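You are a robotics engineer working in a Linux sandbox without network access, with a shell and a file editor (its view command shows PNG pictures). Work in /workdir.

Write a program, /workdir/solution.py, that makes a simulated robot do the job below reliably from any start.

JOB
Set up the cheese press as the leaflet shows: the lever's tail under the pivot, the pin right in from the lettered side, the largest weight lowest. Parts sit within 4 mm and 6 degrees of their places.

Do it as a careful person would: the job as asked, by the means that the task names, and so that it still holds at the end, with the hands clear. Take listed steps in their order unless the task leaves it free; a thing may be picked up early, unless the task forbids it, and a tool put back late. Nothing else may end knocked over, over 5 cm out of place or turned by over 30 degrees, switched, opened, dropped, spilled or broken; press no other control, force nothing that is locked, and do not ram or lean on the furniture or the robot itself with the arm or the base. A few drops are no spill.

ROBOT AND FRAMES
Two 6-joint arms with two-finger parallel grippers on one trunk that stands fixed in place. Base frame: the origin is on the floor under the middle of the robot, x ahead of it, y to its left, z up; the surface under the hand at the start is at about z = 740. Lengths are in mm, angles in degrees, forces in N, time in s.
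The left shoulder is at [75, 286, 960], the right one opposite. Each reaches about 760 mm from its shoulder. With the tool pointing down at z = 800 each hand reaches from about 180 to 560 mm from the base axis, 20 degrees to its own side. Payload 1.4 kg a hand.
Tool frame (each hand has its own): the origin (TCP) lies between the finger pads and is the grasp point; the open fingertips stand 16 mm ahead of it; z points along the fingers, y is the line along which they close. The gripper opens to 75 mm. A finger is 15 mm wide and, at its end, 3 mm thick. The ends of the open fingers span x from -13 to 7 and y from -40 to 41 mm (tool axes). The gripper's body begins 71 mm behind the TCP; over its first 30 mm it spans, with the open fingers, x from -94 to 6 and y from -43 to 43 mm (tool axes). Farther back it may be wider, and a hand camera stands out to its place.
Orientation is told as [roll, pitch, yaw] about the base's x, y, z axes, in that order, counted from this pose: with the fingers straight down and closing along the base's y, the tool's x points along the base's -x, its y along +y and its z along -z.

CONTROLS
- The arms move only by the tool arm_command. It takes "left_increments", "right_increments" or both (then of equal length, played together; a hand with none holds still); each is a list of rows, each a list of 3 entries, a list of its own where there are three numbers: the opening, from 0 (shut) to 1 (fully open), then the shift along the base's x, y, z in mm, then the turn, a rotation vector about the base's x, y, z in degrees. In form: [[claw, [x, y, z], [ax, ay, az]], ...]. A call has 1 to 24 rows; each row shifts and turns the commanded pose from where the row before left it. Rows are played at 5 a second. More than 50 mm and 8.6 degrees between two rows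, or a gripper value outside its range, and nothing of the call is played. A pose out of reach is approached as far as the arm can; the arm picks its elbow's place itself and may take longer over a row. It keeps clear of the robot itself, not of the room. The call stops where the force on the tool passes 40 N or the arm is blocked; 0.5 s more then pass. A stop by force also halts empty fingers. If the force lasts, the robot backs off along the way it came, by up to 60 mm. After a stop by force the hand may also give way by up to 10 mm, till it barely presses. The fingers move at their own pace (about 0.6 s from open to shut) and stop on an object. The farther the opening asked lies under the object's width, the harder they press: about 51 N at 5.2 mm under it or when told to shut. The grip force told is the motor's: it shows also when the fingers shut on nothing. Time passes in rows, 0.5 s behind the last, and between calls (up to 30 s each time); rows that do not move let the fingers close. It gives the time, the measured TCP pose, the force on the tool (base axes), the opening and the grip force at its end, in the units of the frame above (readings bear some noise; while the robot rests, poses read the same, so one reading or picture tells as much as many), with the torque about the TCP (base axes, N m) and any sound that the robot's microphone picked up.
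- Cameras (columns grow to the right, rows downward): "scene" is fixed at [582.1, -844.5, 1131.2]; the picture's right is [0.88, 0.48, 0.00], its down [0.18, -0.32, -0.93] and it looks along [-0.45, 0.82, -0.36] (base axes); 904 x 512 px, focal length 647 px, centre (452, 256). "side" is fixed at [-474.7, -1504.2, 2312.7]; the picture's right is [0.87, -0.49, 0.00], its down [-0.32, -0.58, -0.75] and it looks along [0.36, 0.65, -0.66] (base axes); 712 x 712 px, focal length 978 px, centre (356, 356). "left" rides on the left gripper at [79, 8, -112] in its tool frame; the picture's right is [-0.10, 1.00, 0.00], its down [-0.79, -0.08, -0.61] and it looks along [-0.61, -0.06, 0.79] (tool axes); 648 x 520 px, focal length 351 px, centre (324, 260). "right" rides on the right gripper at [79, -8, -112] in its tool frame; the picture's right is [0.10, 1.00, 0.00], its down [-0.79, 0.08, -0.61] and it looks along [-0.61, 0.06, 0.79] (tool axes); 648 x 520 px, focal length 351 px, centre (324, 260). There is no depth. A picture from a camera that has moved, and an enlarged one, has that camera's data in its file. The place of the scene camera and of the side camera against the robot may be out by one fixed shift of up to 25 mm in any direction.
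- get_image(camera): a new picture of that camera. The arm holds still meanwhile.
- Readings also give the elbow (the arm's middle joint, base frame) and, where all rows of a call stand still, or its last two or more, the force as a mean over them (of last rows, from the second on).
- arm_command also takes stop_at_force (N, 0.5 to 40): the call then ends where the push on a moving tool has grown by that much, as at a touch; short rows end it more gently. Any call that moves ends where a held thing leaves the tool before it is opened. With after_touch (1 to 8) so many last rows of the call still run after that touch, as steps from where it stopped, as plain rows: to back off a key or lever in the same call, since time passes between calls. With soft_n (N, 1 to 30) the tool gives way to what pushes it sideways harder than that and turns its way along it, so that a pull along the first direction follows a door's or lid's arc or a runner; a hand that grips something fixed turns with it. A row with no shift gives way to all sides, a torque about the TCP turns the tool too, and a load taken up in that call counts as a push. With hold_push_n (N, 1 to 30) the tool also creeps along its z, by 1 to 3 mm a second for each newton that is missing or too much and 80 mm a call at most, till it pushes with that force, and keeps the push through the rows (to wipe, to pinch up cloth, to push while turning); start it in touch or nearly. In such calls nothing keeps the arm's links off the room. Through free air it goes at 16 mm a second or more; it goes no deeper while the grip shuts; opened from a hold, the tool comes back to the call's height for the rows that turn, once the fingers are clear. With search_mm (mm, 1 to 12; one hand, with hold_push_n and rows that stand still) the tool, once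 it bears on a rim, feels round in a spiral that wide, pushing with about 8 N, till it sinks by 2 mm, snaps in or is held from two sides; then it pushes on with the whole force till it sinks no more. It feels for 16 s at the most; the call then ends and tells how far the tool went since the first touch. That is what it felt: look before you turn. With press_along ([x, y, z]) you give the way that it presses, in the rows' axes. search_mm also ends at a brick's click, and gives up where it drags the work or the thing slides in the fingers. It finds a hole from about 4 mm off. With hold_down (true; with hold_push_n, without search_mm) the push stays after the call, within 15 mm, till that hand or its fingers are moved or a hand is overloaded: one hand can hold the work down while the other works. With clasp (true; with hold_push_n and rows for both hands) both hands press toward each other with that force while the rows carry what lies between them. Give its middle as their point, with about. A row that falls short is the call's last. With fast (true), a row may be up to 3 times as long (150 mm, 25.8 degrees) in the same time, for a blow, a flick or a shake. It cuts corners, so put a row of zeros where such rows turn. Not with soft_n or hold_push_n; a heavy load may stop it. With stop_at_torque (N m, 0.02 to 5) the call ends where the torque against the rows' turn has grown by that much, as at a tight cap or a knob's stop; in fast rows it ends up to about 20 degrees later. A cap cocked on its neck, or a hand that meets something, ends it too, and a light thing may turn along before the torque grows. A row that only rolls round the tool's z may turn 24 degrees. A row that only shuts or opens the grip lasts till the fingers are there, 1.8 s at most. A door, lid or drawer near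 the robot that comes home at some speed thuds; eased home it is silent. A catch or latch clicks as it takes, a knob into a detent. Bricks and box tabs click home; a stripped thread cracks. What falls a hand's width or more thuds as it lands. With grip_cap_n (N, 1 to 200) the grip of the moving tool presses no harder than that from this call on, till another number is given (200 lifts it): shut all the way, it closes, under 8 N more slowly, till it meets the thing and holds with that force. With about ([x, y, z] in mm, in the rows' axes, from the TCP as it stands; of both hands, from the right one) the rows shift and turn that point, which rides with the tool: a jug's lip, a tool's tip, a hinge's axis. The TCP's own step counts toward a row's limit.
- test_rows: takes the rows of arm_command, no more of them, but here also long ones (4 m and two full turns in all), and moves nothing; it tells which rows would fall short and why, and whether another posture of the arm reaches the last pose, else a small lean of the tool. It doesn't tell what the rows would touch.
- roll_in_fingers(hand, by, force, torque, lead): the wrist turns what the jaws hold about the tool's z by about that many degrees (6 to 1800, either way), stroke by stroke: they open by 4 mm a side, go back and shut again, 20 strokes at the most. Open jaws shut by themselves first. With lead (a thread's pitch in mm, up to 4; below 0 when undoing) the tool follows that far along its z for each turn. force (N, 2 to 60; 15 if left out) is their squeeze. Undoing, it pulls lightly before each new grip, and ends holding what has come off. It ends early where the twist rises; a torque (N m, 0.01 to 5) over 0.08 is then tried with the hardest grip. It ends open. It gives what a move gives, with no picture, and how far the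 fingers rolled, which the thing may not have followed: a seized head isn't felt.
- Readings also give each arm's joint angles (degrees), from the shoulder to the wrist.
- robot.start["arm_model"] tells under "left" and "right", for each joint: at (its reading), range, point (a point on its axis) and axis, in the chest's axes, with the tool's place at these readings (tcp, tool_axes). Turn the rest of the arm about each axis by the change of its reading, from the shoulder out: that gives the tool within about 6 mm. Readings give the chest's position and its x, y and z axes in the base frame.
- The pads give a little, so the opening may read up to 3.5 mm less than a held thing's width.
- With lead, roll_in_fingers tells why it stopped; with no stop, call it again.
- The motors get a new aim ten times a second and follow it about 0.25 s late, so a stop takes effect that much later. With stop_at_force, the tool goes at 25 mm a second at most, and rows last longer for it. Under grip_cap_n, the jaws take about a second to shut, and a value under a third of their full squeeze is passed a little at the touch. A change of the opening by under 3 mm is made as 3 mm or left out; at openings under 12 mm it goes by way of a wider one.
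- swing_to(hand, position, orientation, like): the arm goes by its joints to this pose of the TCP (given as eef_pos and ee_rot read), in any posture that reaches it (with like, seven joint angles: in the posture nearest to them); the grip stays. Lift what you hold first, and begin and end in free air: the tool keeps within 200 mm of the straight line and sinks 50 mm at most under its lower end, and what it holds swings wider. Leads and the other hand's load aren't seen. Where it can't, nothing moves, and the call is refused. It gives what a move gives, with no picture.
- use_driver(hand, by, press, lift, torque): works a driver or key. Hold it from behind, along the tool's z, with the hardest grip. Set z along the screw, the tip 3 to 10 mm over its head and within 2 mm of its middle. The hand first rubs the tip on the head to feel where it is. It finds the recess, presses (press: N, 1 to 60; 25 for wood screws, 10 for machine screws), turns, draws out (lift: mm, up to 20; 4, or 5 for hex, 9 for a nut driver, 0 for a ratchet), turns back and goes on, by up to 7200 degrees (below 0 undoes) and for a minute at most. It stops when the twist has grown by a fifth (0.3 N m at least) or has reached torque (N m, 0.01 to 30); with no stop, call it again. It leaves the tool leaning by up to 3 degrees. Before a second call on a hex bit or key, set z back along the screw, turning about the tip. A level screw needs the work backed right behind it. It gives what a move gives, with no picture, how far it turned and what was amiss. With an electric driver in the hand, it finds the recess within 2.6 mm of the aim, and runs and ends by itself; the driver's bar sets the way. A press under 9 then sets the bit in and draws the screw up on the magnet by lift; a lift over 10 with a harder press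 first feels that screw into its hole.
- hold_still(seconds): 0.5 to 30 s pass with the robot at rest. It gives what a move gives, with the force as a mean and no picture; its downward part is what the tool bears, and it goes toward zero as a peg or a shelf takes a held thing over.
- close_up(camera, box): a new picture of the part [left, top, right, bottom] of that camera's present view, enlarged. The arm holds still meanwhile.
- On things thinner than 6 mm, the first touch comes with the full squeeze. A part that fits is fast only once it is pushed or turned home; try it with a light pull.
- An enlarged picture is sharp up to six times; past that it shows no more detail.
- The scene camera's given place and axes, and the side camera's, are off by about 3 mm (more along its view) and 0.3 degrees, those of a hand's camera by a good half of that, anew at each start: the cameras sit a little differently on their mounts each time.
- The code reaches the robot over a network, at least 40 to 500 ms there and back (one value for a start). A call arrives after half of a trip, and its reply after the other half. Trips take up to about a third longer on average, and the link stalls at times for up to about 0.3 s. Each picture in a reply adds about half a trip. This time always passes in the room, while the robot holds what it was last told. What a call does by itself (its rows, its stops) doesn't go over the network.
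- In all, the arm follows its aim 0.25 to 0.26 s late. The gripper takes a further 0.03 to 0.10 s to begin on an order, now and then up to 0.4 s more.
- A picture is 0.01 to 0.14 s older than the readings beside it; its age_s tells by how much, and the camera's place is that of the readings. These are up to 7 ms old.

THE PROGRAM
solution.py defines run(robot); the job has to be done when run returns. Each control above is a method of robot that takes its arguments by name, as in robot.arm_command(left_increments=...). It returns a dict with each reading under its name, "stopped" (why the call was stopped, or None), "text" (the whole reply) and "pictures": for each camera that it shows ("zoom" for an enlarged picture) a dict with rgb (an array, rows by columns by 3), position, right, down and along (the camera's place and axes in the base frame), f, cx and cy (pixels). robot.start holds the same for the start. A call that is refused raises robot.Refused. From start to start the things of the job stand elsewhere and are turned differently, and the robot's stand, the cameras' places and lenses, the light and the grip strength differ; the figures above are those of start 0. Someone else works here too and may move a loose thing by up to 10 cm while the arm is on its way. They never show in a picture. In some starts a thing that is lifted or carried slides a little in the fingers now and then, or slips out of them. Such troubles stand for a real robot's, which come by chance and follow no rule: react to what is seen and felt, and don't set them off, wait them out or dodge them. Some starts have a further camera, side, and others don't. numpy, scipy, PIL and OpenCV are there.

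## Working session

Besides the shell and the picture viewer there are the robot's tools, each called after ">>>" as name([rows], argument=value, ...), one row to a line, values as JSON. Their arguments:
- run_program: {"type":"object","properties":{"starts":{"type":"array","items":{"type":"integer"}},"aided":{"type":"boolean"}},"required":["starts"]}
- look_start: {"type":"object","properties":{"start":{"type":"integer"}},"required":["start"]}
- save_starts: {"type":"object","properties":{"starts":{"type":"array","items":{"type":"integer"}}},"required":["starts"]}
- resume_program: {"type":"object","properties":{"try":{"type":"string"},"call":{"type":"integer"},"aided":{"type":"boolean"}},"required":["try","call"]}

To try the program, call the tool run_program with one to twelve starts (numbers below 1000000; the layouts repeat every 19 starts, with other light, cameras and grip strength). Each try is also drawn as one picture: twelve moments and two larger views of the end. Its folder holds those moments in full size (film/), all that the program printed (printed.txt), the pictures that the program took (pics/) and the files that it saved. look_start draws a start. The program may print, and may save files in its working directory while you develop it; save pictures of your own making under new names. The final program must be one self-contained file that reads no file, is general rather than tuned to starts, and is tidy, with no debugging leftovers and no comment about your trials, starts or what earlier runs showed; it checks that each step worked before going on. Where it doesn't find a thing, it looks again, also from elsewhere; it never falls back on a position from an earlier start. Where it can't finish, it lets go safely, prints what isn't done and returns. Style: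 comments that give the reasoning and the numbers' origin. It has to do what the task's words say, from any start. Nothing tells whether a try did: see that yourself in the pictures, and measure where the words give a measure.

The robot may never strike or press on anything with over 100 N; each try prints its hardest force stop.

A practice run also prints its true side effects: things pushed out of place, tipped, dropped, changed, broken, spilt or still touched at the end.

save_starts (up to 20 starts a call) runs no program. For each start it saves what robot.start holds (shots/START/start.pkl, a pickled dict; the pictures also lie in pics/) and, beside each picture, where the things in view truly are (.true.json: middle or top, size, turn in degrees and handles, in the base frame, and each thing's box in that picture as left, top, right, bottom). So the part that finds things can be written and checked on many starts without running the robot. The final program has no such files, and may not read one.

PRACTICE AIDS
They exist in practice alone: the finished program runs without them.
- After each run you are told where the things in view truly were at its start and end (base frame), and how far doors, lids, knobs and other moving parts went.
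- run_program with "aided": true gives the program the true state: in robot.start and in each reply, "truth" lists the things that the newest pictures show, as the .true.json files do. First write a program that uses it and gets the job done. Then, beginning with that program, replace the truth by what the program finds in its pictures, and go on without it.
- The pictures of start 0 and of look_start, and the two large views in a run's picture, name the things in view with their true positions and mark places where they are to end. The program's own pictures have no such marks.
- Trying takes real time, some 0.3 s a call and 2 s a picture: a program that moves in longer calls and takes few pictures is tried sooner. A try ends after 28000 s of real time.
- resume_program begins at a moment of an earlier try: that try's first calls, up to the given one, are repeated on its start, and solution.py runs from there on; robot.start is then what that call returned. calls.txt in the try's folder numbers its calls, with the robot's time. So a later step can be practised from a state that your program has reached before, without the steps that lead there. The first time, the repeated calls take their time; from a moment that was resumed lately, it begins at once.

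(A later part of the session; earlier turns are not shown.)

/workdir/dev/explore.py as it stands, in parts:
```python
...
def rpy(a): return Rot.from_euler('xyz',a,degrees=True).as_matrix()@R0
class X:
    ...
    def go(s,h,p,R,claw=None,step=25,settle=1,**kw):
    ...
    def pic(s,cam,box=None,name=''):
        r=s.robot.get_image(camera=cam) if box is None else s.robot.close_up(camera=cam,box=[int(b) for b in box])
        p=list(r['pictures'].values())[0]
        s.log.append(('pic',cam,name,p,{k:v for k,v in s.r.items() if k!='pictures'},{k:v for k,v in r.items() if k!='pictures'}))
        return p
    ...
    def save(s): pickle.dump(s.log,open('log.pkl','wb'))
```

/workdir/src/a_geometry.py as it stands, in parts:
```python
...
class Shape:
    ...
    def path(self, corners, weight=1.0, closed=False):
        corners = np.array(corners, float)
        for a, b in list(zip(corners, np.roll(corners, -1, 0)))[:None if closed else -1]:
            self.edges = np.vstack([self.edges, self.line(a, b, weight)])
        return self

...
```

```bash
cd /workdir; cat src/b_models.py; cat src/c_chain.py
```

```text
# ------------------------------------------------------------------------------------------ models
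# All sizes of the kit and of the hand were measured in enlarged pictures.  A thing's origin is the
# middle of its foot, unless its function says otherwise.

def rectangle(x0, x1, y, z):
    return [[x0, -y, z], [x1, -y, z], [x1, y, z], [x0, y, z]]


def base_shape():
    """Origin on the table under the mold's axis; x runs along the lever, the lettered side is -y."""
    s = Shape().box([-110, -75, 0], [210, 75, 22], 12)
    s.path(rectangle(-110, 210, 75, 21.5), closed=True).path(rectangle(-110, 210, 75, 0.5), 0.3, True)
    # The post: its slot is 18 wide, begins at z = 127 and has a back wall at x = -98.
    s.box([-110, -24.5, 22], [-70, 24.5, 127], 10).box([-110, -9, 127], [-98, 9, 185], 10)
    s.box([-110, -24.5, 127], [-70, -9, 185], 10).box([-110, 9, 127], [-70, 24.5, 185], 10)
    half = [(-110, 24.5), (-70, 24.5), (-70, 9), (-98, 9)]
    s.path([[x, y, 185] for x, y in half] + [[x, -y, 185] for x, y in half[::-1]], closed=True)
    s.path([[-70, -9, 127], [-70, 9, 127]])
    pivot = frame([-83, 0, 168.5]) @ ALONG_Y
    s.tube(0, 5, -26.5, 26.5, pivot).side(5, -9, 5, 9, pivot)
    for sign in (1, -1):
        s.ring(5, sign * 26.3, 1.0, pivot)
        for x, y in half[:3]:
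            s.path([[x, sign * y, 22], [x, sign * y, 185]], 1.0 if y > 9 else 0.5)
        for x in (-47.4, 47.4):
            peg = frame([x, sign * 47.4, 0])
            s.tube(0, 4, 22, 31, peg).side(4, 22, 4, 30.5, peg).ring(4, 22, 1.0, peg).ring(3.5, 31, 0.5, peg)
    return s


def pan_shape():
    s = Shape().drum(59, 62.2, 3, 18).tube(0, 59.5, 0, 4)
    return s.ring(59.3, 17.7).ring(59, 4, 0.3)


def plate_shape():
    s = Shape().drum(0, 57.5, 0, 5).drum(48, 51, 5, 20)
    return s.ring(48.3, 19.7, 0.6).ring(48, 5, 0.3)


def mold_shape():
    """The curd fills it up to z = 44."""
    s = Shape().drum(43, 46.7, 0, 68).tube(0, 44, 0, 44)
    return s.ring(43, 67, 0.7).ring(43, 44, 0.3)


def follower_shape():
    return Shape().drum(0, 42, 0, 12).drum(11.5, 20, 12, 36).ring(11.5, 34.5).ring(13, 36, 0.3)


def plunger_shape():
    """The lever passes along x; the holes lie along y at z = 62."""
    s = Shape().drum(0, 11, 0, 38).box([-14, -17, 38], [14, 17, 50])
    s.box([-14, -17, 50], [14, -8.7, 76]).box([-14, 8.7, 50], [14, 17, 76])
    half = [(17, 38), (17, 76), (8.7, 76), (8.7, 50)]
    fork = half + [(-y, z) for y, z in half[::-1]]
    for x in (-14, 14):
        s.path([[x, y, z] for y, z in fork], closed=True)
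    for y, z in fork:
        s.path([[-14, y, z], [14, y, z]])
    for y in (-17, -8.7, 8.7, 17):
        s.ring(4.3, y, 1.5, frame([0, 0, 62]) @ ALONG_Y)
    return s


def lever_shape():
    """Origin under its hole, x from the tail to the spike."""
    s = Shape().box([-97, -8, 0], [195, 8, 24])
    s.path(rectangle(-93.5, 195, 8, 24), closed=True).path(rectangle(-93.5, 195, 8, 0), 0.5, True)
    for y in (-8, 8):
        s.path([[195, y, 0], [195, y, 24]]).path([[-93.5, y, 0], [-93.5, y, 24]], 0.5)
        s.ring(4.3, y, 1.5, frame([0, 0, 12]) @ ALONG_Y)
    spike = frame([170, 0, 0])
    s.drum(0, 15, 24, 26, 0, spike).tube(0, 4, 26, 74, spike).side(4, 26, 4, 72, spike)
    return s.ring(2.2, 74, 0.3, spike)


def pin_shape():
    """Origin on its axis under the head, x towards the tip; the head's flats face z."""
    a = np.radians(np.arange(0, 360, 60))
    back, front = (np.c_[np.full(6, x), 10.4 * np.cos(a), 10.4 * np.sin(a)] for x in (-18, 0))
    s = Shape().hull(np.vstack([back, front])).path(back, closed=True).path(front, closed=True)
    for p, q in zip(back, front):
        s.path([p, q])
    s.skin = np.vstack([s.skin] + [(back + (x + 18) * X) * [1, 0.9, 0.9] for x in (-14, -11, -7, -4)])
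    s.tube(0, 3.5, 0, 40, ALONG_X).side(3.5, 0, 3.5, 37, ALONG_X).side(3.5, 37, 1.3, 42, ALONG_X)
    return s


def weight_shape(radius):
    return Shape().drum(4.5, radius, 0, 14).ring(4.5, 12.5).ring(6, 14, 0.3)


def board_shape():
    s = Shape().box([-110, -150, 0], [110, 150, 10], 20)
    return s.path(rectangle(-110, 110, 150, 9.7), closed=True).path(rectangle(-110, 110, 150, 0.3), 0.3, True)


def holder_shape():
    """The ring on the right parts board that the plunger may stand in."""
    return Shape().drum(12, 20, 0, 14).ring(12, 14)


def leaflet_shape():
    """Origin under the middle of the sheet's lower edge; the sheet leans back along x."""
    sheet = np.array([[0, -210, 2], [0, 210, 2], [LEAN, 210, 265], [LEAN, -210, 265]], float)
    s = Shape().hull(np.vstack([sheet, [[193, y, 0] for y in (-210, 0, 210)]])).path(sheet, closed=True)
    s.skin = np.array([[LEAN * h, y, 3 + 263 * h] for h in spaced(0.03, 0.97, 0.08) for y in spaced(-203, 203, 30)])
    return s


def hand_shape(opening):
    """Fingers and gripper body in the tool frame; a finger is a thin triangle with its back towards -x."""
    s = Shape().box([-105, -45, -100], [10, 45, -62], 40).tube(0, 32, -190, -100, frame([-45, 0, 0]))
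    tip = [(4, 0, 13), (-9, 0, 13), (4, 2.3, 13), (-9, 2.3, 13)]
    waist = [(5, 0, -10), (5, 5.5, -10), (-31, 0, -10), (-31, 4, -10)]
    root = [(9, 0, -64), (9, 24, -64), (9, 23, -55), (-96, 0, -45), (-96, 0, -64), (-96, 10, -64), (-45, 24, -64)]
    for sign in (1, -1):
        def placed(corners):
            return np.array([[x, sign * (opening / 2 + y), z] for x, y, z in corners])
        s.hull(placed(tip + waist)).hull(placed(waist + root))
        s.path(placed(FINGER_BACK)).path(placed(FINGER_SIDE))
    return s


def hand_balls(opening, side):
    """The hand with its camera as balls (x, y, z, radius) in the tool frame."""
    balls = []
    for z in (14, 10, 6, 2, -3, -9, -16, -24, -33, -43, -55):
        half = np.interp(-z, [-14, 10, 55], [1.5, 2.8, 11])
        back = np.interp(-z, [-14, 29, 40, 45], [-9, -52, -72, -96])
        front = np.interp(-z, [-14, 55], [5, 9])
        for x in spaced(back + half, front - half, max(4, 2 * half)):
            balls += [(x, sign * (opening / 2 + half), z, half) for sign in (1, -1)]
    balls += [(x, y, -80, 18) for x in (-90, -63, -37, -10) for y in (-30, 0, 30)]
    balls += [(-45, 0, z, 33) for z in (-115, -145, -175)] + [(-90, 0, -110, 20)]
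    balls += [(x, 4 * side, -125, 8) for x in (0, 15, 30, 45, 60, 72)] + [(89, 9 * side, -123, 18)]
    return np.array(balls, float)


LEAN = 170.0
FINGER_BACK = [(-9, 0, 13), (-45, 0, -24)]
FINGER_SIDE = [(4, 2.3, 13), (5, 5.5, -10)]
SPIKE = 170.0   # the spike's place along the lever
WEIGHTS = {'large weight': 29.0, 'medium weight': 24.0, 'small weight': 19.0}
SHAPES = {'base': base_shape(), 'pan': pan_shape(), 'plate': plate_shape(), 'mold': mold_shape(),
          'follower': follower_shape(), 'plunger': plunger_shape(), 'lever': lever_shape(), 'pin': pin_shape(),
          **{name: weight_shape(radius) for name, radius in WEIGHTS.items()},
          'left board': board_shape(), 'right board': board_shape(), 'holder': holder_shape(),
          'leaflet': leaflet_shape()}
ROUND = ('pan', 'plate', 'mold', 'follower', 'holder', *WEIGHTS)
# The beam that carries both arms and the mast on it, in the chest's axes.
TRUNK = Shape().box([-110, -450, -160], [110, 450, -95], 200).tube(0, 35, -95, 520, frame([0, 0, 0]))

# Colours as ranges of CIE L, a, b, wide enough for shade and for a camera's cast.  The table
# (a about -9) falls into none of them.
WOOD, GREY = ((35, 100), (-6, 7), (7, 42)), ((30, 100), (-4.5, 5), (-14, 13))
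IRON, BROWN = ((8, 80), (-4.5, 5), (-16, 7)), ((12, 88), (5, 45), (3, 55))
BLUE, BRASS = ((8, 80), (-12, 25), (-70, -14)), ((20, 100), (-18, 18), (28, 95))
COLOURS = {'base': WOOD, 'pan': GREY, 'plate': BLUE, 'mold': GREY, 'follower': BROWN, 'plunger': WOOD,
           'lever': BROWN, 'pin': BRASS, **{name: IRON for name in WEIGHTS}, 'left board': WOOD,
           'right board': WOOD, 'holder': BROWN, 'leaflet': GREY}


# -------------------------------------------------------------------------------------- kinematics

class Chain:
    """One arm: a turning base, three parallel joints, and a wrist that swings and rolls."""
    USED = [0, 1, 3, 4, 5, 6]   # the third entry of the readings is no joint

    def __init__(self, model, chest):
        self.points = apply(chest, model['point'])[self.USED]
        self.axes = unit(np.array(model['axis'])[self.USED] @ chest[:3, :3].T)
        self.zero = np.array(model['at'])[self.USED]
        self.low, self.high = np.array(model['range'])[self.USED].T
        self.home = chest @ frame(model['tcp'], np.transpose(model['tool_axes']))
        # The last two axes meet in the wrist point.
        self.wrist = self.points[5] + self.axes[5] * ((self.points[4] - self.points[5]) @ self.axes[5])

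    def links(self, joints):
        """How each link has moved from the model's posture: (..., 6, 4, 4)."""
        turns = np.asarray(joints) - self.zero
        poses = [np.eye(4)]
        for j in range(6):
            poses.append(poses[-1] @ hinge(self.points[j], self.axes[j], turns[..., j]))
        return np.stack(poses[1:], -3)

    def tool(self, joints):
        return self.links(joints)[..., 5, :, :] @ self.home

    def solve(self, poses):
        """Joint angles (elbow up) for tool poses, and how many mm of reach are to spare."""
        p, a = self.points, self.axes
        change = poses @ inv(self.home)
        wrist = apply(change, self.wrist)
        ahead = np.cross(a[1], Z)
        aside = np.clip((self.wrist - p[0]) @ a[1] / norm((wrist - p[0])[..., :2]), -1, 1)
        base = angle_about(a[0], ahead, wrist - p[0]) - np.degrees(np.arcsin(aside)) * a[0][2]
        change = hinge(p[0], a[0], -base) @ change
        last = change[..., :3, :3] @ a[5]
        swing = np.degrees(np.arcsin(np.clip(last @ a[1], -1, 1)) - np.arcsin(a[5] @ a[1]))
        swing = swing * np.sign(np.cross(a[4], a[5]) @ a[1])
        swung = hinge(p[4], a[4], swing)
        pitch = angle_about(a[1], swung[..., :3, :3] @ a[5], last)
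        pitched = hinge(p[3], a[1], pitch)
        rest = inv(pitched @ swung) @ change
        roll = angle_about(a[5], a[4], rest[..., :3, :3] @ a[4])
        span = apply(change, self.wrist) - apply(pitched, self.wrist) + p[3] - p[1]
        upper, fore = p[2] - p[1], p[3] - p[2]
        cosine = (norm(span) ** 2 - upper @ upper - fore @ fore) / (2 * norm(upper) * norm(fore))
        elbow = np.degrees(np.arccos(np.clip(cosine, -1, 1))) - angle_about(a[1], upper, fore)
        shoulder = angle_about(a[1], apply(hinge(p[2], a[1], elbow), p[3]) - p[1], span)
        joints = self.zero + np.stack([base, shoulder, elbow, pitch - shoulder - elbow, swing, roll], -1)
        middle = (self.low + self.high) / 2
        return wrap(joints - middle) + middle, norm(upper) + norm(fore) - norm(span)

    def freedom(self, joints):
        """Degrees to the nearest joint limit."""
        return np.minimum(joints - self.low, self.high - joints).min(-1)

    def balls(self, joints):
        """Upper arm, forearm and wrist motors as balls (..., n, 4); sizes as seen in the pictures."""
        links = self.links(joints)
        p = [apply(links[..., j, :, :], self.points[j]) for j in range(6)]
        wrist = apply(links[..., 4, :, :], self.wrist)
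        centres = [p[1] + (p[2] - p[1]) * t for t in (0.4, 0.6, 0.8, 1)]
        centres += [p[2] + (p[3] - p[2]) * t for t in (0.2, 0.4, 0.6, 0.8, 1)]
        centres += [(p[3] + p[4]) / 2, p[4] + (p[4] - wrist) * 0.5, wrist]
        centres = np.stack(centres, -2)
        radii = np.array([35, 35, 40, 55, 45, 32, 32, 35, 45, 40, 42, 35.0])
        return np.concatenate([centres, np.broadcast_to(radii[:, None], centres.shape[:-1] + (1,))], -1)
```

```bash
cd /workdir; cat dev/meas.py | head -220; cat dev/explore.py; cat dev/mont.py; cat show_truth.py
```

```text
# offline: parametric models and a generic edge fitter, to measure the parts
from geo import *
import pickle
AY=frame(w=[-90,0,0]); AX=frame(w=[0,90,0])   # z -> y, z -> x
D=dict(bt=15,px0=-150,px1=-110,py=20,slot=8,slotz=130,pivx=-130,pivz=165,pivr=6,pivo=1,cx=-45,pegd=47.4,pegr=4,pegh=10,pegc=2,
 pan_ro=62,pan_ri=59,pan_f=2,pan_cz=3,pan_cr=59,pl_rf=57.5,pl_f=4,pl_ro=51,pl_ri=48,pl_fl=4,
 m_ro=46.5,m_ri=43.5,m_rc=44.5,m_zc=66,m_curd=44,f_t=10,f_rb=19,f_rs=11,f_rc=12.5,f_zc=34,
 p_r=10,p_z=36,p_fl=46,p_gap=8,p_hz=62,p_hr=4.5,
 l_w=7,l_h=24,l_hx=-50,l_hz=12,l_hr=4.5,l_sx=131,l_dr=15,l_dt=2,l_sr=3.5,l_tx=-140,
 n_h=18,n_r=3.5,n_cz=54,n_cr=1.5,w_r=4.5,w_rc=6,w_zc=12.5,
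 h_x=-50,h_y=115,h_ro=18,h_ri=11,h_z=24)
def shapes(d):
    d=type('d',(),d); S={}
    s=Shape().box([-160,-75,0],[160,75,d.bt],0).path([[-160,-75,d.bt],[160,-75,d.bt],[160,75,d.bt],[-160,75,d.bt]],True)
    s.box([d.px0,-d.py,d.bt],[d.px1,-d.slot,185],0).box([d.px0,d.slot,d.bt],[d.px1,d.py,185],0).box([d.px0,-d.py,d.bt],[d.px1,d.py,d.slotz],0).box([d.px0,-d.py,d.bt],[d.back,d.py,185],0)
    s.path([[x,y,185] for x,y in((d.px0,-d.py),(d.px1,-d.py),(d.px1,-d.slot),(d.back,-d.slot),(d.back,d.slot),(d.px1,d.slot),(d.px1,d.py),(d.px0,d.py))],True)
    s.path([[d.px1,-d.slot,d.slotz],[d.px1,d.slot,d.slotz]])
    for g in(1,-1):
        for x,y in((d.px0,d.py),(d.px1,d.py),(d.px1,d.slot)): s.path([[x,g*y,d.bt],[x,g*y,185]])
    T=frame([d.pivx,0,d.pivz])@AY; s.ring(d.pivr,-d.py-d.pivo,T).ring(d.pivr,d.py+d.pivo,T).side(d.pivr2,-d.slot,d.pivr2,d.slot,T)
    for a in(1,-1):
        for b in(1,-1):
            T=frame([d.cx+a*d.pegd,b*d.pegd,d.bt]); s.cyl(0,d.pegr,0,d.pegh,T).ring(d.pegr-2,d.pegh+2,T)
    S['base']=s
    S['pan']=Shape().cyl(d.pan_ri,d.pan_ro,d.pan_cz,18).ring(d.pan_ri,18).ring(d.pan_ri,d.pan_f).tube(0,d.pan_cr,0,d.pan_f).ring(d.pan_cr,0)
    S['plate']=Shape().cyl(0,d.pl_rf,0,d.pl_f).cyl(d.pl_ri,d.pl_ro,d.pl_f,20).ring(d.pl_ri,20).ring(d.pl_ri,d.pl_fl)
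    S['mold']=Shape().cyl(d.m_ri,d.m_ro,0,68).ring(d.m_rc,68).ring(d.m_ri,d.m_zc).ring(d.m_ri,d.m_curd).tube(0,d.m_ri+1,0,d.m_curd)
    S['follower']=Shape().cyl(0,42,0,d.f_t).cyl(d.f_rs,d.f_rb,d.f_t,36).ring(d.f_rc,36).ring(d.f_rs,d.f_zc)
    s=Shape().cyl(0,d.p_r,0,d.p_z).box([-14,-17,d.p_z],[14,17,d.p_fl],0).box([-14,-17,d.p_z],[14,-d.p_gap,76],0).box([-14,d.p_gap,d.p_z],[14,17,76],0)
    U=((-17,d.p_z),(-17,76),(-d.p_gap,76),(-d.p_gap,d.p_fl),(d.p_gap,d.p_fl),(d.p_gap,76),(17,76),(17,d.p_z))
    for x in(-14,14): s.path([[x,y,z] for y,z in U],True)
    for y,z in U: s.path([[-14,y,z],[14,y,z]])
    for y in(-17,-d.p_gap,d.p_gap,17): s.ring(d.p_hr,y,frame([0,0,d.p_hz])@AY)
    S['plunger']=s
    s=Shape().box([d.l_tx,-d.l_w,0],[146,d.l_w,d.l_h]); T=frame([d.l_sx,0,0])
    s.cyl(0,d.l_dr,d.l_h,d.l_h+d.l_dt,T).cyl(0,d.l_sr,d.l_h+d.l_dt,72,T)
    for y in(-d.l_w,d.l_w): s.ring(d.l_hr,y,frame([d.l_hx,0,d.l_hz])@AY)
    S['lever']=s
    s=Shape(); a=np.radians(np.arange(6)*60); hx=lambda x:np.c_[x+0*a,10.39*np.cos(a),10.39*np.sin(a)]
    s.hull(np.vstack([hx(0),hx(d.n_h)])).path(hx(0),True).path(hx(d.n_h),True)
    for p,q in zip(hx(0),hx(d.n_h)): s.path([p,q])
    s.tube(0,d.n_r,d.n_h,d.n_cz,AX).side(d.n_r,d.n_h,d.n_r,d.n_cz,AX).ring(d.n_r,d.n_h,AX).side(d.n_r,d.n_cz,d.n_cr,60,AX).ring(d.n_cr,60,AX)
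    S['pin']=s
    for n,r in(('large',29),('medium',24),('small',19)): S[n]=Shape().cyl(d.w_r,r,0,14).ring(d.w_rc,14).ring(d.w_r,d.w_zc)
    S['boardL']=Shape().box([-110,-150,0],[110,150,10])
    T=frame([d.h_x,d.h_y,0]); S['boardR']=Shape().box([-110,-150,0],[110,150,10]).cyl(d.h_ri,d.h_ro,10,d.h_z,T).ring(d.h_ri,d.h_z,T)
    return S
NAMES={'cheese press base':'base','whey pan':'pan','draining plate':'plate','cheese mold':'mold','curd follower':'follower','forked plunger':'plunger','press lever':'lever','plunger pin':'pin','large iron weight':'large','medium iron weight':'medium','small iron weight':'small'}
def poses(truth):
    P={}
    for t in truth:
        n=NAMES.get(t['name'])
        if t['name'].endswith('parts board'): n='boardR' if t['size'][2]>20 else 'boardL'
        if n=='pin': P[n]=frame(t['centre'],[0,0,t['yaw']+90])@frame([-30,0,0])
        elif n: P[n]=frame(t['centre'],[0,0,t['yaw']])@frame([0,0,-t['size'][2]/2])
    return P
def visible(S,P,name,pic,C,step=6,extra=()):
    T=P[name]; eye=apply(inv(T),C[:3,3]); mm=max(np.linalg.norm(eye),60)/pic['f']*step
    p,d,i,N=S[name].samples(eye,lambda L:int(min(L/mm,600)+.5)); W=apply(T,p)
    uv,z=project(pic,C,W); H,Wd=pic['rgb'].shape[:2]
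    ok=(z>20)&(uv[:,0]>3)&(uv[:,1]>3)&(uv[:,0]<Wd-4)&(uv[:,1]<H-4)
    for sh,Tk in [(S[k],P[k]) for k in P]+list(extra):
        if ok.any(): ok[ok]&=~sh.hides(apply(inv(Tk),W[ok]),apply(inv(Tk),C[:3,3]))
    uv2,_=project(pic,C,W+.1*d@T[:3,:3].T); t=unit(uv2-uv)
    return dict(p=p,ok=ok,N=N,uv=uv,n=np.c_[-t[:,1],t[:,0]],id=i,z=z)
def overlay(S,P,pic,C,scale=1,step=6,extra=()):
    im=cv2.resize(pic['rgb'],None,fx=scale,fy=scale,interpolation=cv2.INTER_CUBIC)
    for k in P:
        v=visible(S,P,k,pic,C,step,extra)
        for u in v['uv'][v['ok']]*scale-.5: cv2.circle(im,(int(u[0]*16),int(u[1]*16)),12,(255,0,0),-1,cv2.LINE_AA,4)
    return im
def lab(pic):
    if 'lab' not in pic:
        L=cv2.cvtColor(pic['rgb'].astype(np.float32)/255,cv2.COLOR_RGB2Lab)*np.float32([1,1.5,1.5])
        pic['lab']=L
    return pic['lab']
def edges(pic,uv,n,R):
    """signed offset of the best edge along n, and its weight"""
    sg=max(.7,R/10); im=cv2.GaussianBlur(lab(pic),(0,0),sg)
    s=np.linspace(-R,R,41); t=np.c_[n[:,1],-n[:,0]]
    def at(o):
        acc=0
        for k in(-2,0,2):
            q=(uv[:,None]+(s+o)[None,:,None]*n[:,None]+k*sg*t[:,None]-.5).astype(np.float32)
            acc=acc+cv2.remap(im,q[...,0],q[...,1],cv2.INTER_LINEAR,borderMode=cv2.BORDER_REPLICATE)
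        return acc/3
    g=np.linalg.norm(at(sg)-at(-sg),axis=2)
    pk=np.zeros_like(g); pk[:,1:-1]=np.where((g[:,1:-1]>=g[:,:-2])&(g[:,1:-1]>g[:,2:]),g[:,1:-1],0)
    sc=pk**2/(pk**2+6**2)*np.exp(-(s/R)**2*2); j=sc.argmax(1).clip(1,39); r=np.arange(len(j))
    a,b,c=g[r,j-1],g[r,j],g[r,j+1]; off=s[j]+(s[1]-s[0])*np.clip(.5*(a-c)/np.minimum(a-2*b+c,-1e-6),-1,1)
    return off,sc[r,j]
def fit(d,P,pics,dims=(),objs={},ranges=(12,8,5,4,3,3),csig=None,verbose=True,use=None):
    """pics: list of dict(pic, key) with shared camera poses cams[key]; objs: name-> dofs (indices of xyz,rxyz)"""
    keys=sorted({p['key'] for p in pics}); cams={p['key']:p['C'] for p in pics}
    for R in ranges:
        S=shapes(d); rows=[]
        par=[('d',k) for k in dims]+[('o',k,j) for k in objs for j in objs[k]]+[('c',k,j) for k in keys for j in range(6)]
        Sd={k:shapes({**d,k:d[k]+.01}) for k in dims}
        H=np.zeros((len(par),)*2); g=np.zeros(len(par)); tot=[]
        for p in pics:
            C=cams[p['key']]
            for name in (use or P):
                v=visible(S,P,name,p,C,extra=[(s,C@T) for s,T in p.get('extra',[])]); ok=v['ok']
                if ok.sum()<4: continue
                off,w=edges(p,v['uv'][ok],v['n'][ok],R); w=w/(1+(off/(R/3))**2)**2
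                J=np.zeros((ok.sum(),len(par))); T=P[name]; eye=apply(inv(T),C[:3,3]); q=v['p'][ok]
                dd=lambda Cc,W,e:((project(p,Cc,W)[0]-v['uv'][ok])*v['n'][ok]).sum(1)/e
                for i,a in enumerate(par):
                    if a[0]=='d': J[:,i]=dd(C,apply(T,Sd[a[1]][name].samples(eye,v['N'])[0][ok]),.01)
                    elif a[0]=='o' and a[1]==name: e=np.eye(6)[a[2]]*.001; J[:,i]=dd(C,apply(T@frame(e[:3],e[3:]),q),.001)
                    elif a[0]=='c' and a[1]==p['key']: e=np.eye(6)[a[2]]*.001; J[:,i]=dd(C@frame(e[:3],e[3:]),apply(T,q),.001)
                H+=J.T@(w[:,None]*J); g+=J.T@(w*off); tot.append(np.c_[off,w])
        damp=np.array([.3 if a[0]!='c' else (csig or (.02,1))[a[2]//3] for a in par])*R*R/9
        Hi=np.linalg.inv(H+np.diag(damp)); x=Hi@g
        for a,e in zip(par,x):
            if a[0]=='d': d[a[1]]+=e
            else:
                v=np.eye(6)[a[2]]*e; tgt=P if a[0]=='o' else cams; tgt[a[1]]=tgt[a[1]]@frame(v[:3],v[3:])
        tot=np.vstack(tot)
    for p in pics: p['C']=cams[p['key']]; p['q']=(tot[:,1].mean(),np.sqrt((tot[:,0]**2*tot[:,1]).sum()/tot[:,1].sum()))
    if verbose: print('n',len(tot),'w %.2f rms %.2f'%pics[0]['q'],' '.join(f'{k}={d[k]:.2f}({np.sqrt(Hi[i,i]):.2f})' for i,k in enumerate(dims)))
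def coarse(S,P,pic,C,names,R=60,extra=(),sg=2.5,rolls=(0,)):
    """turn the camera so that the outlines lie best on oriented edges"""
    im=cv2.GaussianBlur(lab(pic),(0,0),sg*.6); gx=cv2.Sobel(im,-1,1,0)/8; gy=cv2.Sobel(im,-1,0,1)/8
    a=(gx*gx-gy*gy).sum(2); b=(2*gx*gy).sum(2); m=(gx*gx+gy*gy).sum(2)+1.5**2
    A=np.pad(cv2.GaussianBlur(a/m,(0,0),sg*.5),R); B=np.pad(cv2.GaussianBlur(b/m,(0,0),sg*.5),R)
    best=(-1,)
    V=[visible(S,P,k,pic,C,8,extra) for k in names]
    uv=np.vstack([v['uv'][v['ok']] for v in V]); n=np.vstack([v['n'][v['ok']] for v in V])
    rays=np.c_[(uv-[pic['cx'],pic['cy']])/pic['f'],np.ones(len(uv))]; c2=n[:,0]**2-n[:,1]**2; s2=2*n[:,0]*n[:,1]
    st=np.degrees(2.5/pic['f']); ang=np.arange(-int(R/2.5),int(R/2.5)+1)*st
    W=np.array([[i,j,k] for i in ang for j in ang for k in rolls]); sc=np.zeros(len(W))
    for i in range(0,len(W),500):
        q=np.einsum('nj,kji->kni',rays,rot(W[i:i+500])); u=(q[...,0]/q[...,2]*pic['f']+pic['cx']+R).astype(int).clip(0,A.shape[1]-1); v=(q[...,1]/q[...,2]*pic['f']+pic['cy']+R).astype(int).clip(0,A.shape[0]-1)
        sc[i:i+500]=(A[v,u]*c2+B[v,u]*s2).mean(1)
    return C@frame(w=W[sc.argmax()]),sc.max()
def oriented(pic,sg=2.5):
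    im=cv2.GaussianBlur(lab(pic),(0,0),sg*.6); gx=cv2.Sobel(im,-1,1,0)/8; gy=cv2.Sobel(im,-1,0,1)/8
    a=(gx*gx-gy*gy).sum(2); b=(2*gx*gy).sum(2); m=(gx*gx+gy*gy).sum(2)+1.5**2
    return cv2.GaussianBlur(a/m,(0,0),sg*.5),cv2.GaussianBlur(b/m,(0,0),sg*.5)
def search(S,P,pic,Cs,names,extra=(),sg=2.5,step=8):
    A,B=oriented(pic,sg); C=Cs[len(Cs)//2]
    V=[visible(S,P,k,pic,C,step,extra) for k in names]
    W=np.vstack([apply(P[k],v['p'][v['ok']]) for k,v in zip(names,V)]); n=np.vstack([v['n'][v['ok']] for v in V])
    c2=n[:,0]**2-n[:,1]**2; s2=2*n[:,0]*n[:,1]; sc=[]
    for C in Cs:
        uv,_=project(pic,C,W); u=uv[:,0].astype(int).clip(0,A.shape[1]-1); v=uv[:,1].astype(int).clip(0,A.shape[0]-1)
        sc.append((A[v,u]*c2+B[v,u]*s2).mean())
    return Cs[np.argmax(sc)],max(sc)
def shifts(C,R,st):
    g=np.arange(-R,R+.1,st); return [frame([a,b,c])@C for a in g for b in g for c in g]
R0=np.diag([-1.,1,-1])
def tool(r,h): return frame(r[h+'_eef_pos'],Rotation.from_euler('xyz',r[h+'_ee_rot'],degrees=True).as_matrix()@R0)
def gripper(o):
    s=Shape()
    for g in(1,-1):
        s.hull([[x,g*(o/2+y),z] for x,y,z in((9,-1,18),(-10,-1,18),(9,4,18),(-10,4,18),(14,-1,-50),(14,24,-50),(-94,-1,-50),(-94,12,-50),(14,24,-62))])
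    return s.box([-94,-62,-200],[12,62,-48],0)
import numpy as np, pickle
from scipy.spatial.transform import Rotation as Rot
R0=np.diag([-1.,1,-1])
def rpy(a): return Rot.from_euler('xyz',a,degrees=True).as_matrix()@R0
class X:
    def __init__(s,robot):
        s.robot=robot; s.r=robot.start; s.log=[]
        s.cmd={h:s.pose(h) for h in('left','right')}
        s.claw={'left':1,'right':1}
    def pose(s,h): return np.array(s.r[h+'_eef_pos'],float),rpy(s.r[h+'_ee_rot'])
    def go(s,h,p,R,claw=None,step=25,settle=1,**kw):
        p0,Ra=s.cmd[h]; p=np.array(p,float)
        if claw is not None: s.claw[h]=claw
        w=Rot.from_matrix(R@Ra.T).as_rotvec(degrees=True)
        n=int(max(1,np.ceil(np.linalg.norm(p-p0)/step),np.ceil(np.linalg.norm(w)/6)))
        rows=[[s.claw[h],list((p-p0)/n),list(w/n)]]*n+[[s.claw[h],[0,0,0],[0,0,0]]]*settle
        while rows:
            s.r=s.robot.arm_command(**{h+'_increments':rows[:24]},**kw); rows=rows[24:]
        s.cmd[h]=(p,R)
        q,Rq=s.pose(h)
        print(h,'t',s.r['t'],'goal',p.round(1),'err',(q-p).round(1),Rot.from_matrix(Rq@R.T).as_rotvec(degrees=True).round(1),'F',s.r[h+'_wrist_force'],s.r['stopped'])
        s.log.append(('go',h,p,R,{k:v for k,v in s.r.items() if k!='pictures'}))
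        return s.r
    def pic(s,cam,box=None,name=''):
        r=s.robot.get_image(camera=cam) if box is None else s.robot.close_up(camera=cam,box=[int(b) for b in box])
        p=list(r['pictures'].values())[0]
        s.log.append(('pic',cam,name,p,{k:v for k,v in s.r.items() if k!='pictures'},{k:v for k,v in r.items() if k!='pictures'}))
        return p
    def zoom(s,cam,P,half):
        c=s.robot.start['pictures'][cam]
        d=np.array(P)-c['position']; z=d@c['along']
        u=c['cx']+c['f']*(d@c['right'])/z; v=c['cy']+c['f']*(d@c['down'])/z
        h=half*c['f']/z; H,W=c['rgb'].shape[:2]
        return s.pic(cam,[max(0,u-h),max(0,v-h),min(W,u+h),min(H,v+h)])
    def save(s): pickle.dump(s.log,open('log.pkl','wb'))
import sys,pickle,cv2,numpy as np
def mont(ims,cols,W,out='/workdir/m.png',labels=None):
    H=max(int(round(i.shape[0]*W/i.shape[1])) for i in ims)
    rows=(len(ims)+cols-1)//cols
    m=np.zeros((rows*H,cols*W,3),np.uint8)
    for k,i in enumerate(ims):
        h=int(round(i.shape[0]*W/i.shape[1]))
        j=cv2.resize(np.ascontiguousarray(i),(W,h),interpolation=cv2.INTER_AREA if W<i.shape[1] else cv2.INTER_CUBIC)
        if labels: cv2.putText(j,str(labels[k]),(3,14),0,.5,(255,0,255),1,cv2.LINE_AA)
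        m[(k//cols)*H:(k//cols)*H+h,(k%cols)*W:(k%cols+1)*W]=j
    cv2.imwrite(out,m[:,:,::-1])
import json,glob,pickle,sys
for s in map(int,sys.argv[1:]):
    th={}
    for f in glob.glob(f'shots/{s}/pics/*.true.json'):
        for t in json.load(open(f))['things']:
            th[(t['name'],tuple(t.get('centre',t.get('top',[0]))))]=t
    st=pickle.load(open(f'shots/{s}/start.pkl','rb'))
    print('==',s,list(st['pictures']),st['left_eef_pos'],st['right_eef_pos'],st['chest position'])
    out=[]
    for k,t in sorted(th.items()):
        n=t['name'].replace('cheese press ','').replace(' iron weight','')
        out.append(f"{n} {[int(x) for x in t.get('centre',[])]} {[int(x) for x in t.get('size',[])]} y{t.get('yaw')}"+(f" T{t.get('tilt')}" if t.get('tilt') else ''))
    print('; '.join(out).replace(', ',',').replace('.0',''))
```

View /workdir/start0/pics/000_scene.png

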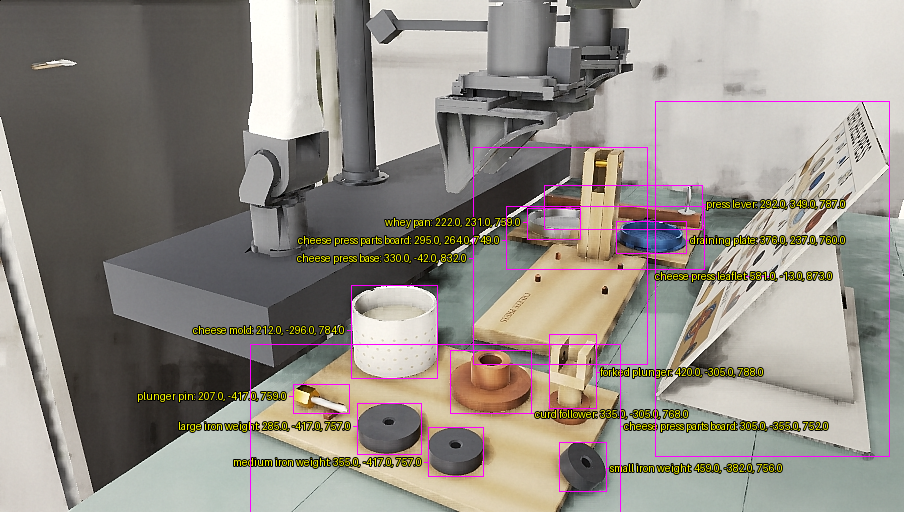

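View /workdir/start0/pics/000_left.png

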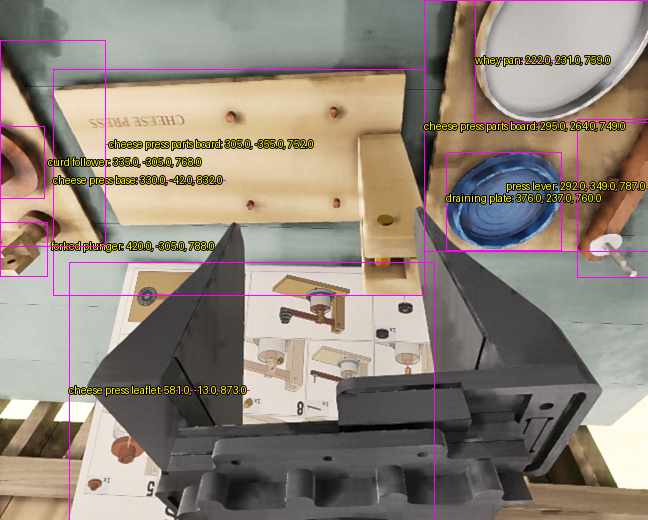

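View /workdir/start0/pics/000_side.png

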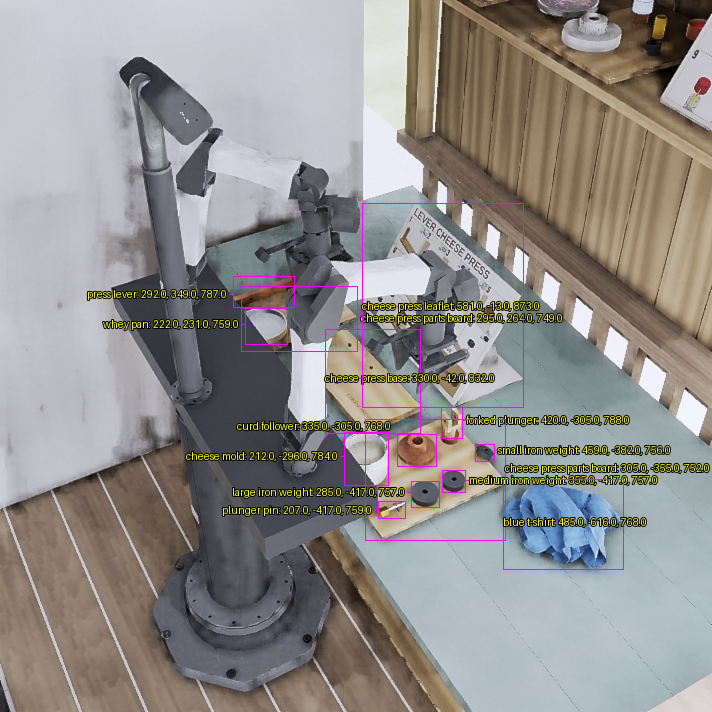

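```bash
cd /workdir; python3 show_truth.py 0 1 2 3 4 5 6 7 8 9 10 11 12 13 14 15 16 17 18 | sed -E 's/ \[[0-9]+,[0-9]+,[0-9]+\] y/ y/g; s/parts board/B/g; s/curd follower/fol/; s/forked plunger/plg/; s/draining //; s/cheese //; s/whey //; s/press //; s/plunger pin/pin/; s/blue t-shirt/shirt/; s/,7[0-9][0-9]\]/]/g' | cut -c1-520; cat dev/geo.py | head -40
```

```text
== 0 ['scene', 'right', 'left', 'side'] [264.4, 68.8, 984.2] [309.3, -301.4, 982.7] [-0.0, -0.0, 960.1]
shirt [485,-616] [] yNone; mold [212,-296] y-31; base [330,-42,832] y-87; leaflet [581,-13,873] y-90; B [295,264] y-88; B [305,-355] y-90; fol [335,-305] y-90; plate [376,237] y-88; plg [420,-305] y-90; large [285,-417] y-90; medium [355,-417] y-90; pin [207,-417] y-90 T90; lever [292,349] y2; small [459,-382] y131 T32; pan [222,231] y-88
== 1 ['scene', 'right', 'left', 'side'] [298.1, 155.2, 983.8] [264.7, -451.5, 982.3] [-0.1, -0.1, 959.9]
shirt [635,-516] [] yNone; mold [338,-193] y87; base [448,54,832] y-99; B [449,356] y-90; B [455,-255] y-90; fol [485,-205] y-90; plate [519,340] y-84; plg [570,-205] y-90; large [435,-317] y-90; medium [505,-317] y-90; pin [357,-317] y-90 T90; lever [449,441] y0; small [574,-307] y-99; pan [374,327] y-90
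== 2 ['scene', 'right', 'left', 'side'] [316.6, 108.3, 984.2] [235.0, -493.4, 983.7] [0.1, 0.0, 960.0]
mold [391,-301] y35; base [506,-51,832] y-88; B [495,265] y-92; B [505,-355] y-90; fol [551,-282] y108; plate [574,232] y-92; plg [650,-343] y-26; large [485,-417] y-90; medium [555,-417] y-90; pin [407,-417] y-90 T90; lever [497,350] y-2; small [644,-435] y148; pan [419,237] y-92
== 3 ['scene', 'right', 'left', 'side'] [286.2, 421.5, 983.1] [228.4, -497.9, 983.9] [0.0, 0.1, 960.0]
mold [403,-307] y-177; base [491,-71,832] y-5; B [471,246] y-90; B [505,-355] y-90; fol [535,-305] y-90; plate [551,215] y-90; plg [620,-305] y-90; large [485,-417] y-90; medium [555,-417] y-90; pin [407,-417] y-90 T90; lever [471,331] y0; small [632,-361] y32; pan [386,211] y-57
== 4 ['scene', 'right', 'left', 'side'] [265.2, 72.4, 984.7] [234.8, -488.5, 983.8] [0.2, -0.1, 960.1]
mold [386,-268] y88; base [438,-51,832] y176; B [444,265] y-99; B [457,-297] y-90; fol [488,-247] y-90; plate [519,223] y-99; plg [573,-248] y-90; large [437,-359] y-90; medium [507,-359] y-90; pin [359,-359] y-90 T90; lever [456,349] y-9; small [567,-360] y-90; pan [340,240] y-56
== 5 ['scene', 'right', 'left', 'side'] [305.3, 136.0, 1008.9] [269.3, -453.8, 984.6] [0.0, -0.1, 959.9]
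shirt [635,-466] [] yNone; mold [325,-166] y-12; base [446,40,832] y-1; B [448,409] y-93; B [455,-205] y-90; fol [485,-155] y-90; plate [504,275] y174 T7; plg [570,-155] y-90; large [435,-267] y-90; medium [505,-267] y-90; pin [357,-267] y-90 T90; lever [451,494] y-3; small [584,-277] y-49; pan [371,383] y-93
== 6 ['scene', 'right', 'left', 'side'] [303.9, 139.5, 985.0] [260.7, -459.2, 983.9] [-0.1, 0.1, 960.0]
shirt [635,-516] [] yNone; mold [370,-210] y-90; base [437,53,832] y-169; leaflet [722,107,873] y-90; B [434,369] y-85; B [455,-255] y-90; fol [484,-188] y-111; plate [522,290] y1; plg [570,-205] y-90; large [435,-317] y-90; medium [505,-317] y-90; pin [357,-317] y-90 T90; lever [425,454] y5; small [594,-329] y-177; pan [369,322] y-71
== 7 ['scene', 'right', 'left', 'side'] [269.6, 51.4, 984.1] [216.9, -504.7, 983.5] [-0.0, 0.0, 960.0]
shirt [535,-616] [] yNone; mold [270,-310] y-90; base [357,-66,832] y-91; leaflet [625,-82,873] y-90; B [335,256] y-94; B [355,-355] y-90; fol [408,-308] y4; plate [413,221] y-94; plg [487,-340] y-137; large [335,-417] y-90; medium [405,-417] y-90; pin [257,-417] y-90 T90; lever [341,341] y-4; small [489,-425] y147; pan [258,232] y-94
== 8 ['scene', 'right', 'left', 'side'] [263.0, 72.3, 1017.9] [222.5, -502.1, 983.7] [0.0, 0.1, 960.0]
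shirt [535,-616] [] yNone; mold [238,-304] y-137; base [384,-50,832] y-90; leaflet [629,-38,873] y-93; B [340,268] y-85; B [355,-355] y-90; fol [385,-305] y-90; plate [422,245] y-85; plg [482,-355] y-55; large [335,-417] y-90; medium [405,-417] y-90; pin [257,-417] y-90 T90; lever [332,353] y5; small [478,-432] y165; pan [267,232] y-85
== 9 ['scene', 'right', 'left', 'side'] [267.3, 62.7, 984.0] [227.9, -494.6, 1033.1] [0.1, -0.0, 959.9]
mold [320,-310] y-90; base [430,-45,832] y-87; B [398,267] y-91; B [405,-355] y-90; fol [435,-305] y-90; plate [477,236] y-91; plg [528,-335] y19; large [385,-417] y-90; medium [457,-404] y77; pin [307,-417] y-90 T90; lever [398,352] y-1; small [528,-413] y-94; pan [322,238] y-91
== 10 ['scene', 'right', 'left', 'side'] [295.2, 156.8, 985.1] [266.8, -451.3, 984.6] [-0.1, -0.0, 959.8]
shirt [635,-516] [] yNone; mold [333,-193] y-60; base [437,97,832] y5; B [436,351] y-85; B [455,-255] y-90; fol [485,-205] y-90; plate [518,327] y-85; plg [570,-205] y-90; large [435,-317] y-90; medium [505,-317] y-90; pin [357,-317] y-90 T90; lever [428,435] y5; small [595,-269] y168; pan [362,285] y-90
== 11 ['scene', 'right', 'left', 'side'] [268.6, 60.6, 984.9] [212.3, -511.4, 984.9] [0.0, 0.0, 960.2]
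shirt [585,-616] [] yNone; mold [296,-289] y139; base [385,-99,832] y-178; B [377,224] y-91; B [405,-355] y-90; fol [435,-305] y-90; plate [457,193] y-91; plg [545,-354] y57; large [385,-417] y-90; medium [455,-417] y-90; pin [307,-417] y-90 T90; lever [377,309] y-1; small [548,-417] y-93; pan [300,162] y-18
== 12 ['scene', 'right', 'left', 'side'] [255.6, 464.1, 1033.1] [264.5, -457.4, 982.7] [0.1, -0.0, 960.0]
mold [389,-215] y19; base [528,50,832] y-87; B [491,353] y-89; B [505,-255] y-90; fol [535,-205] y-90; plate [571,325] y-89; plg [628,-234] y-104; large [485,-317] y-90; medium [555,-317] y-90; pin [407,-317] y-90 T90; lever [488,438] y1; small [615,-317] y-90; pan [416,322] y-89
== 13 ['scene', 'right', 'left', 'side'] [289.7, 166.0, 1025.8] [268.5, -451.5, 983.4] [0.0, 0.0, 959.9]
shirt [635,-516] [] yNone; mold [369,-217] y-88; base [483,60,832] y-92; B [448,357] y-89; B [456,-258] y-88; fol [488,-196] y7; plate [516,323] y176; plg [569,-203] y-88; large [439,-321] y-88; medium [509,-318] y-88; pin [361,-324] y-88 T90; lever [446,442] y1; small [602,-259] y46; pan [364,305] y88
== 14 ['scene', 'right', 'left', 'side'] [262.8, 75.5, 984.3] [228.4, -497.8, 983.7] [0.2, 0.0, 959.9]
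shirt [585,-616] [] yNone; mold [315,-315] y-86; base [402,-55,832] y-92; B [401,268] y-90; B [403,-354] y-86; fol [429,-302] y-86; plate [481,238] y-90; plg [514,-297] y-86; large [387,-417] y-86; medium [457,-413] y-86; pin [309,-423] y-86 T90; lever [400,353] y0; small [541,-385] y-124; pan [318,230] y-135
== 15 ['scene', 'right', 'left', 'side'] [292.8, 407.2, 1006.3] [215.8, -509.1, 983.8] [-0.2, -0.1, 960.1]
mold [420,-360] y-90; base [528,-115,832] y-90; B [489,211] y-88; B [505,-405] y-90; fol [535,-355] y-90; plate [571,160] y-19; plg [620,-355] y-90; large [485,-467] y-90; medium [555,-467] y-90; pin [407,-467] y-90 T90; lever [486,296] y2; small [615,-425] y165; pan [415,179] y-88
== 16 ['scene', 'right', 'left', 'side'] [268.9, 57.8, 983.8] [229.5, -495.3, 984.2] [-0.1, -0.0, 959.9]
mold [341,-303] y-142; base [428,-58,832] y-93; B [442,258] y-84; B [455,-355] y-90; fol [485,-305] y-90; plate [524,236] y-84; plg [601,-335] y-43; large [435,-417] y-90; medium [505,-417] y-90; pin [357,-417] y-90 T90; lever [432,343] y6; small [598,-407] y173; pan [370,221] y-84
== 17 ['scene', 'right', 'left', 'side'] [274.6, 8.3, 984.3] [293.2, -265.4, 983.8] [-0.1, -0.1, 959.9]
mold [270,-360] y-90; base [395,-96,832] y-79; leaflet [631,-97,873] y-91; B [349,215] y-95; B [355,-405] y-90; fol [385,-355] y-90; plate [426,179] y-95; plg [470,-355] y-90; large [335,-467] y-90; medium [405,-467] y-90; pin [257,-467] y-90 T90; lever [354,300] y-5; small [465,-467] y-90; pan [243,198] y84
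== 18 ['scene', 'right', 'left', 'side'] [315.2, 240.4, 984.0] [280.3, -426.9, 983.7] [0.1, -0.1, 960.0]
shirt [535,-466] [] yNone; mold [270,-160] y-90; base [344,97,832] y-100; leaflet [638,65,873] y-86; B [355,-205] y-90; B [355,405] y-90; fol [385,-155] y-90; plate [410,364] y14; plg [479,-211] y149; large [335,-267] y-90; medium [433,-282] y105; pin [257,-267] y-90 T90; lever [354,490] y0; small [496,-273] y-88; pan [250,365] y1
import numpy as np, cv2
from scipy.spatial.transform import Rotation
from scipy.spatial import ConvexHull
X,Y,Z=np.eye(3)
def rot(w): return Rotation.from_rotvec(w,degrees=True).as_matrix()
def rotvec(R): return Rotation.from_matrix(R[:3,:3]).as_rotvec(degrees=True)
def frame(p=(0,0,0),w=(0,0,0)):
    T=np.eye(4); w=np.asarray(w,float); T[:3,:3]=w if w.ndim==2 else rot(w); T[:3,3]=p; return T
def inv(T): return frame(-T[:3,:3].T@T[:3,3],T[:3,:3].T)
def apply(T,P): return np.asarray(P,float)@T[:3,:3].T+T[:3,3]
def unit(v): v=np.asarray(v,float); return v/np.maximum(np.linalg.norm(v,axis=-1,keepdims=True),1e-12)
def cam_pose(p): return frame(p['position'],Rotation.from_matrix(np.array([p['right'],p['down'],p['along']]).T).as_matrix())
def project(p,C,P):
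    Q=apply(inv(C),P); z=np.maximum(Q[...,2:],1e-3)
    return Q[...,:2]/z*p['f']+[p['cx'],p['cy']],Q[...,2]
class Shape:
    def __init__(s): s.hulls=[];s.tubes=[];s.lines=[];s.circles=[];s.cones=[]
    def hull(s,pts,edges=True):
        pts=np.array(pts,float); h=ConvexHull(pts)
        planes=np.unique(h.equations.round(4),axis=0); s.hulls.append(planes); return s
    def box(s,lo,hi,edges=True):
        c=np.array([[x,y,z] for x in(lo[0],hi[0]) for y in(lo[1],hi[1]) for z in(lo[2],hi[2])],float)
        s.hulls.append(np.array([[-1,0,0,lo[0]],[0,-1,0,lo[1]],[0,0,-1,lo[2]],[1,0,0,-hi[0]],[0,1,0,-hi[1]],[0,0,1,-hi[2]]],float))
        if edges:
            for i in range(8):
                for b in(1,2,4):
                    if not i&b: s.lines.append((c[i],c[i|b]))
        return s
    def path(s,pts,closed=False):
        pts=np.array(pts,float)
        for i in range(len(pts)-(not closed)): s.lines.append((pts[i],pts[(i+1)%len(pts)]))
        return s
    def tube(s,ri,ro,z0,z1,T=np.eye(4)): s.tubes.append((T,ri,ro,z0,z1)); return s
    def ring(s,r,z,T=np.eye(4)): s.circles.append((T,r,z)); return s
    def side(s,r0,z0,r1,z1,T=np.eye(4)): s.cones.append((T,r0,z0,r1,z1)); return s
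    def cyl(s,ri,ro,z0,z1,T=np.eye(4)):
        return s.tube(ri,ro,z0,z1,T).ring(ro,z0,T).ring(ro,z1,T).side(ro,z0,ro,z1,T)
    def samples(s,eye,counts):
        """points, tangents, curve ids; counts: function(length) or list"""
        P=[];D=[];I=[];N=[];k=0
```

```bash
cd /workdir; cat > solution.py <<'EOF'
import sys; sys.path.insert(0,'/workdir/dev')
from explore import *
import io, contextlib
def run(robot):
  with contextlib.redirect_stdout(io.StringIO()):
    x=X(robot)
    x.log.append(('start',robot.start))
    x.go('left',[260,430,1000],rpy([0,0,0]),step=45)
    for h,s in (('right',-1),('left',1)):
        x.go(h,[330,s*300,1020],rpy([0,-15,0]),step=45); x.pic(h)
        for p,yaw in (([400,s*440,1010],-s*75),([440,s*290,1010],-s*90),([420,s*130,1010],-s*100)):
            x.go(h,p,rpy([0,0,yaw]),step=45); x.pic(h)
        x.go(h,[260,s*430,1000],rpy([0,0,0]),step=45)
    x.pic('scene')
    x.save()
EOF
```

```text
(no output)
```

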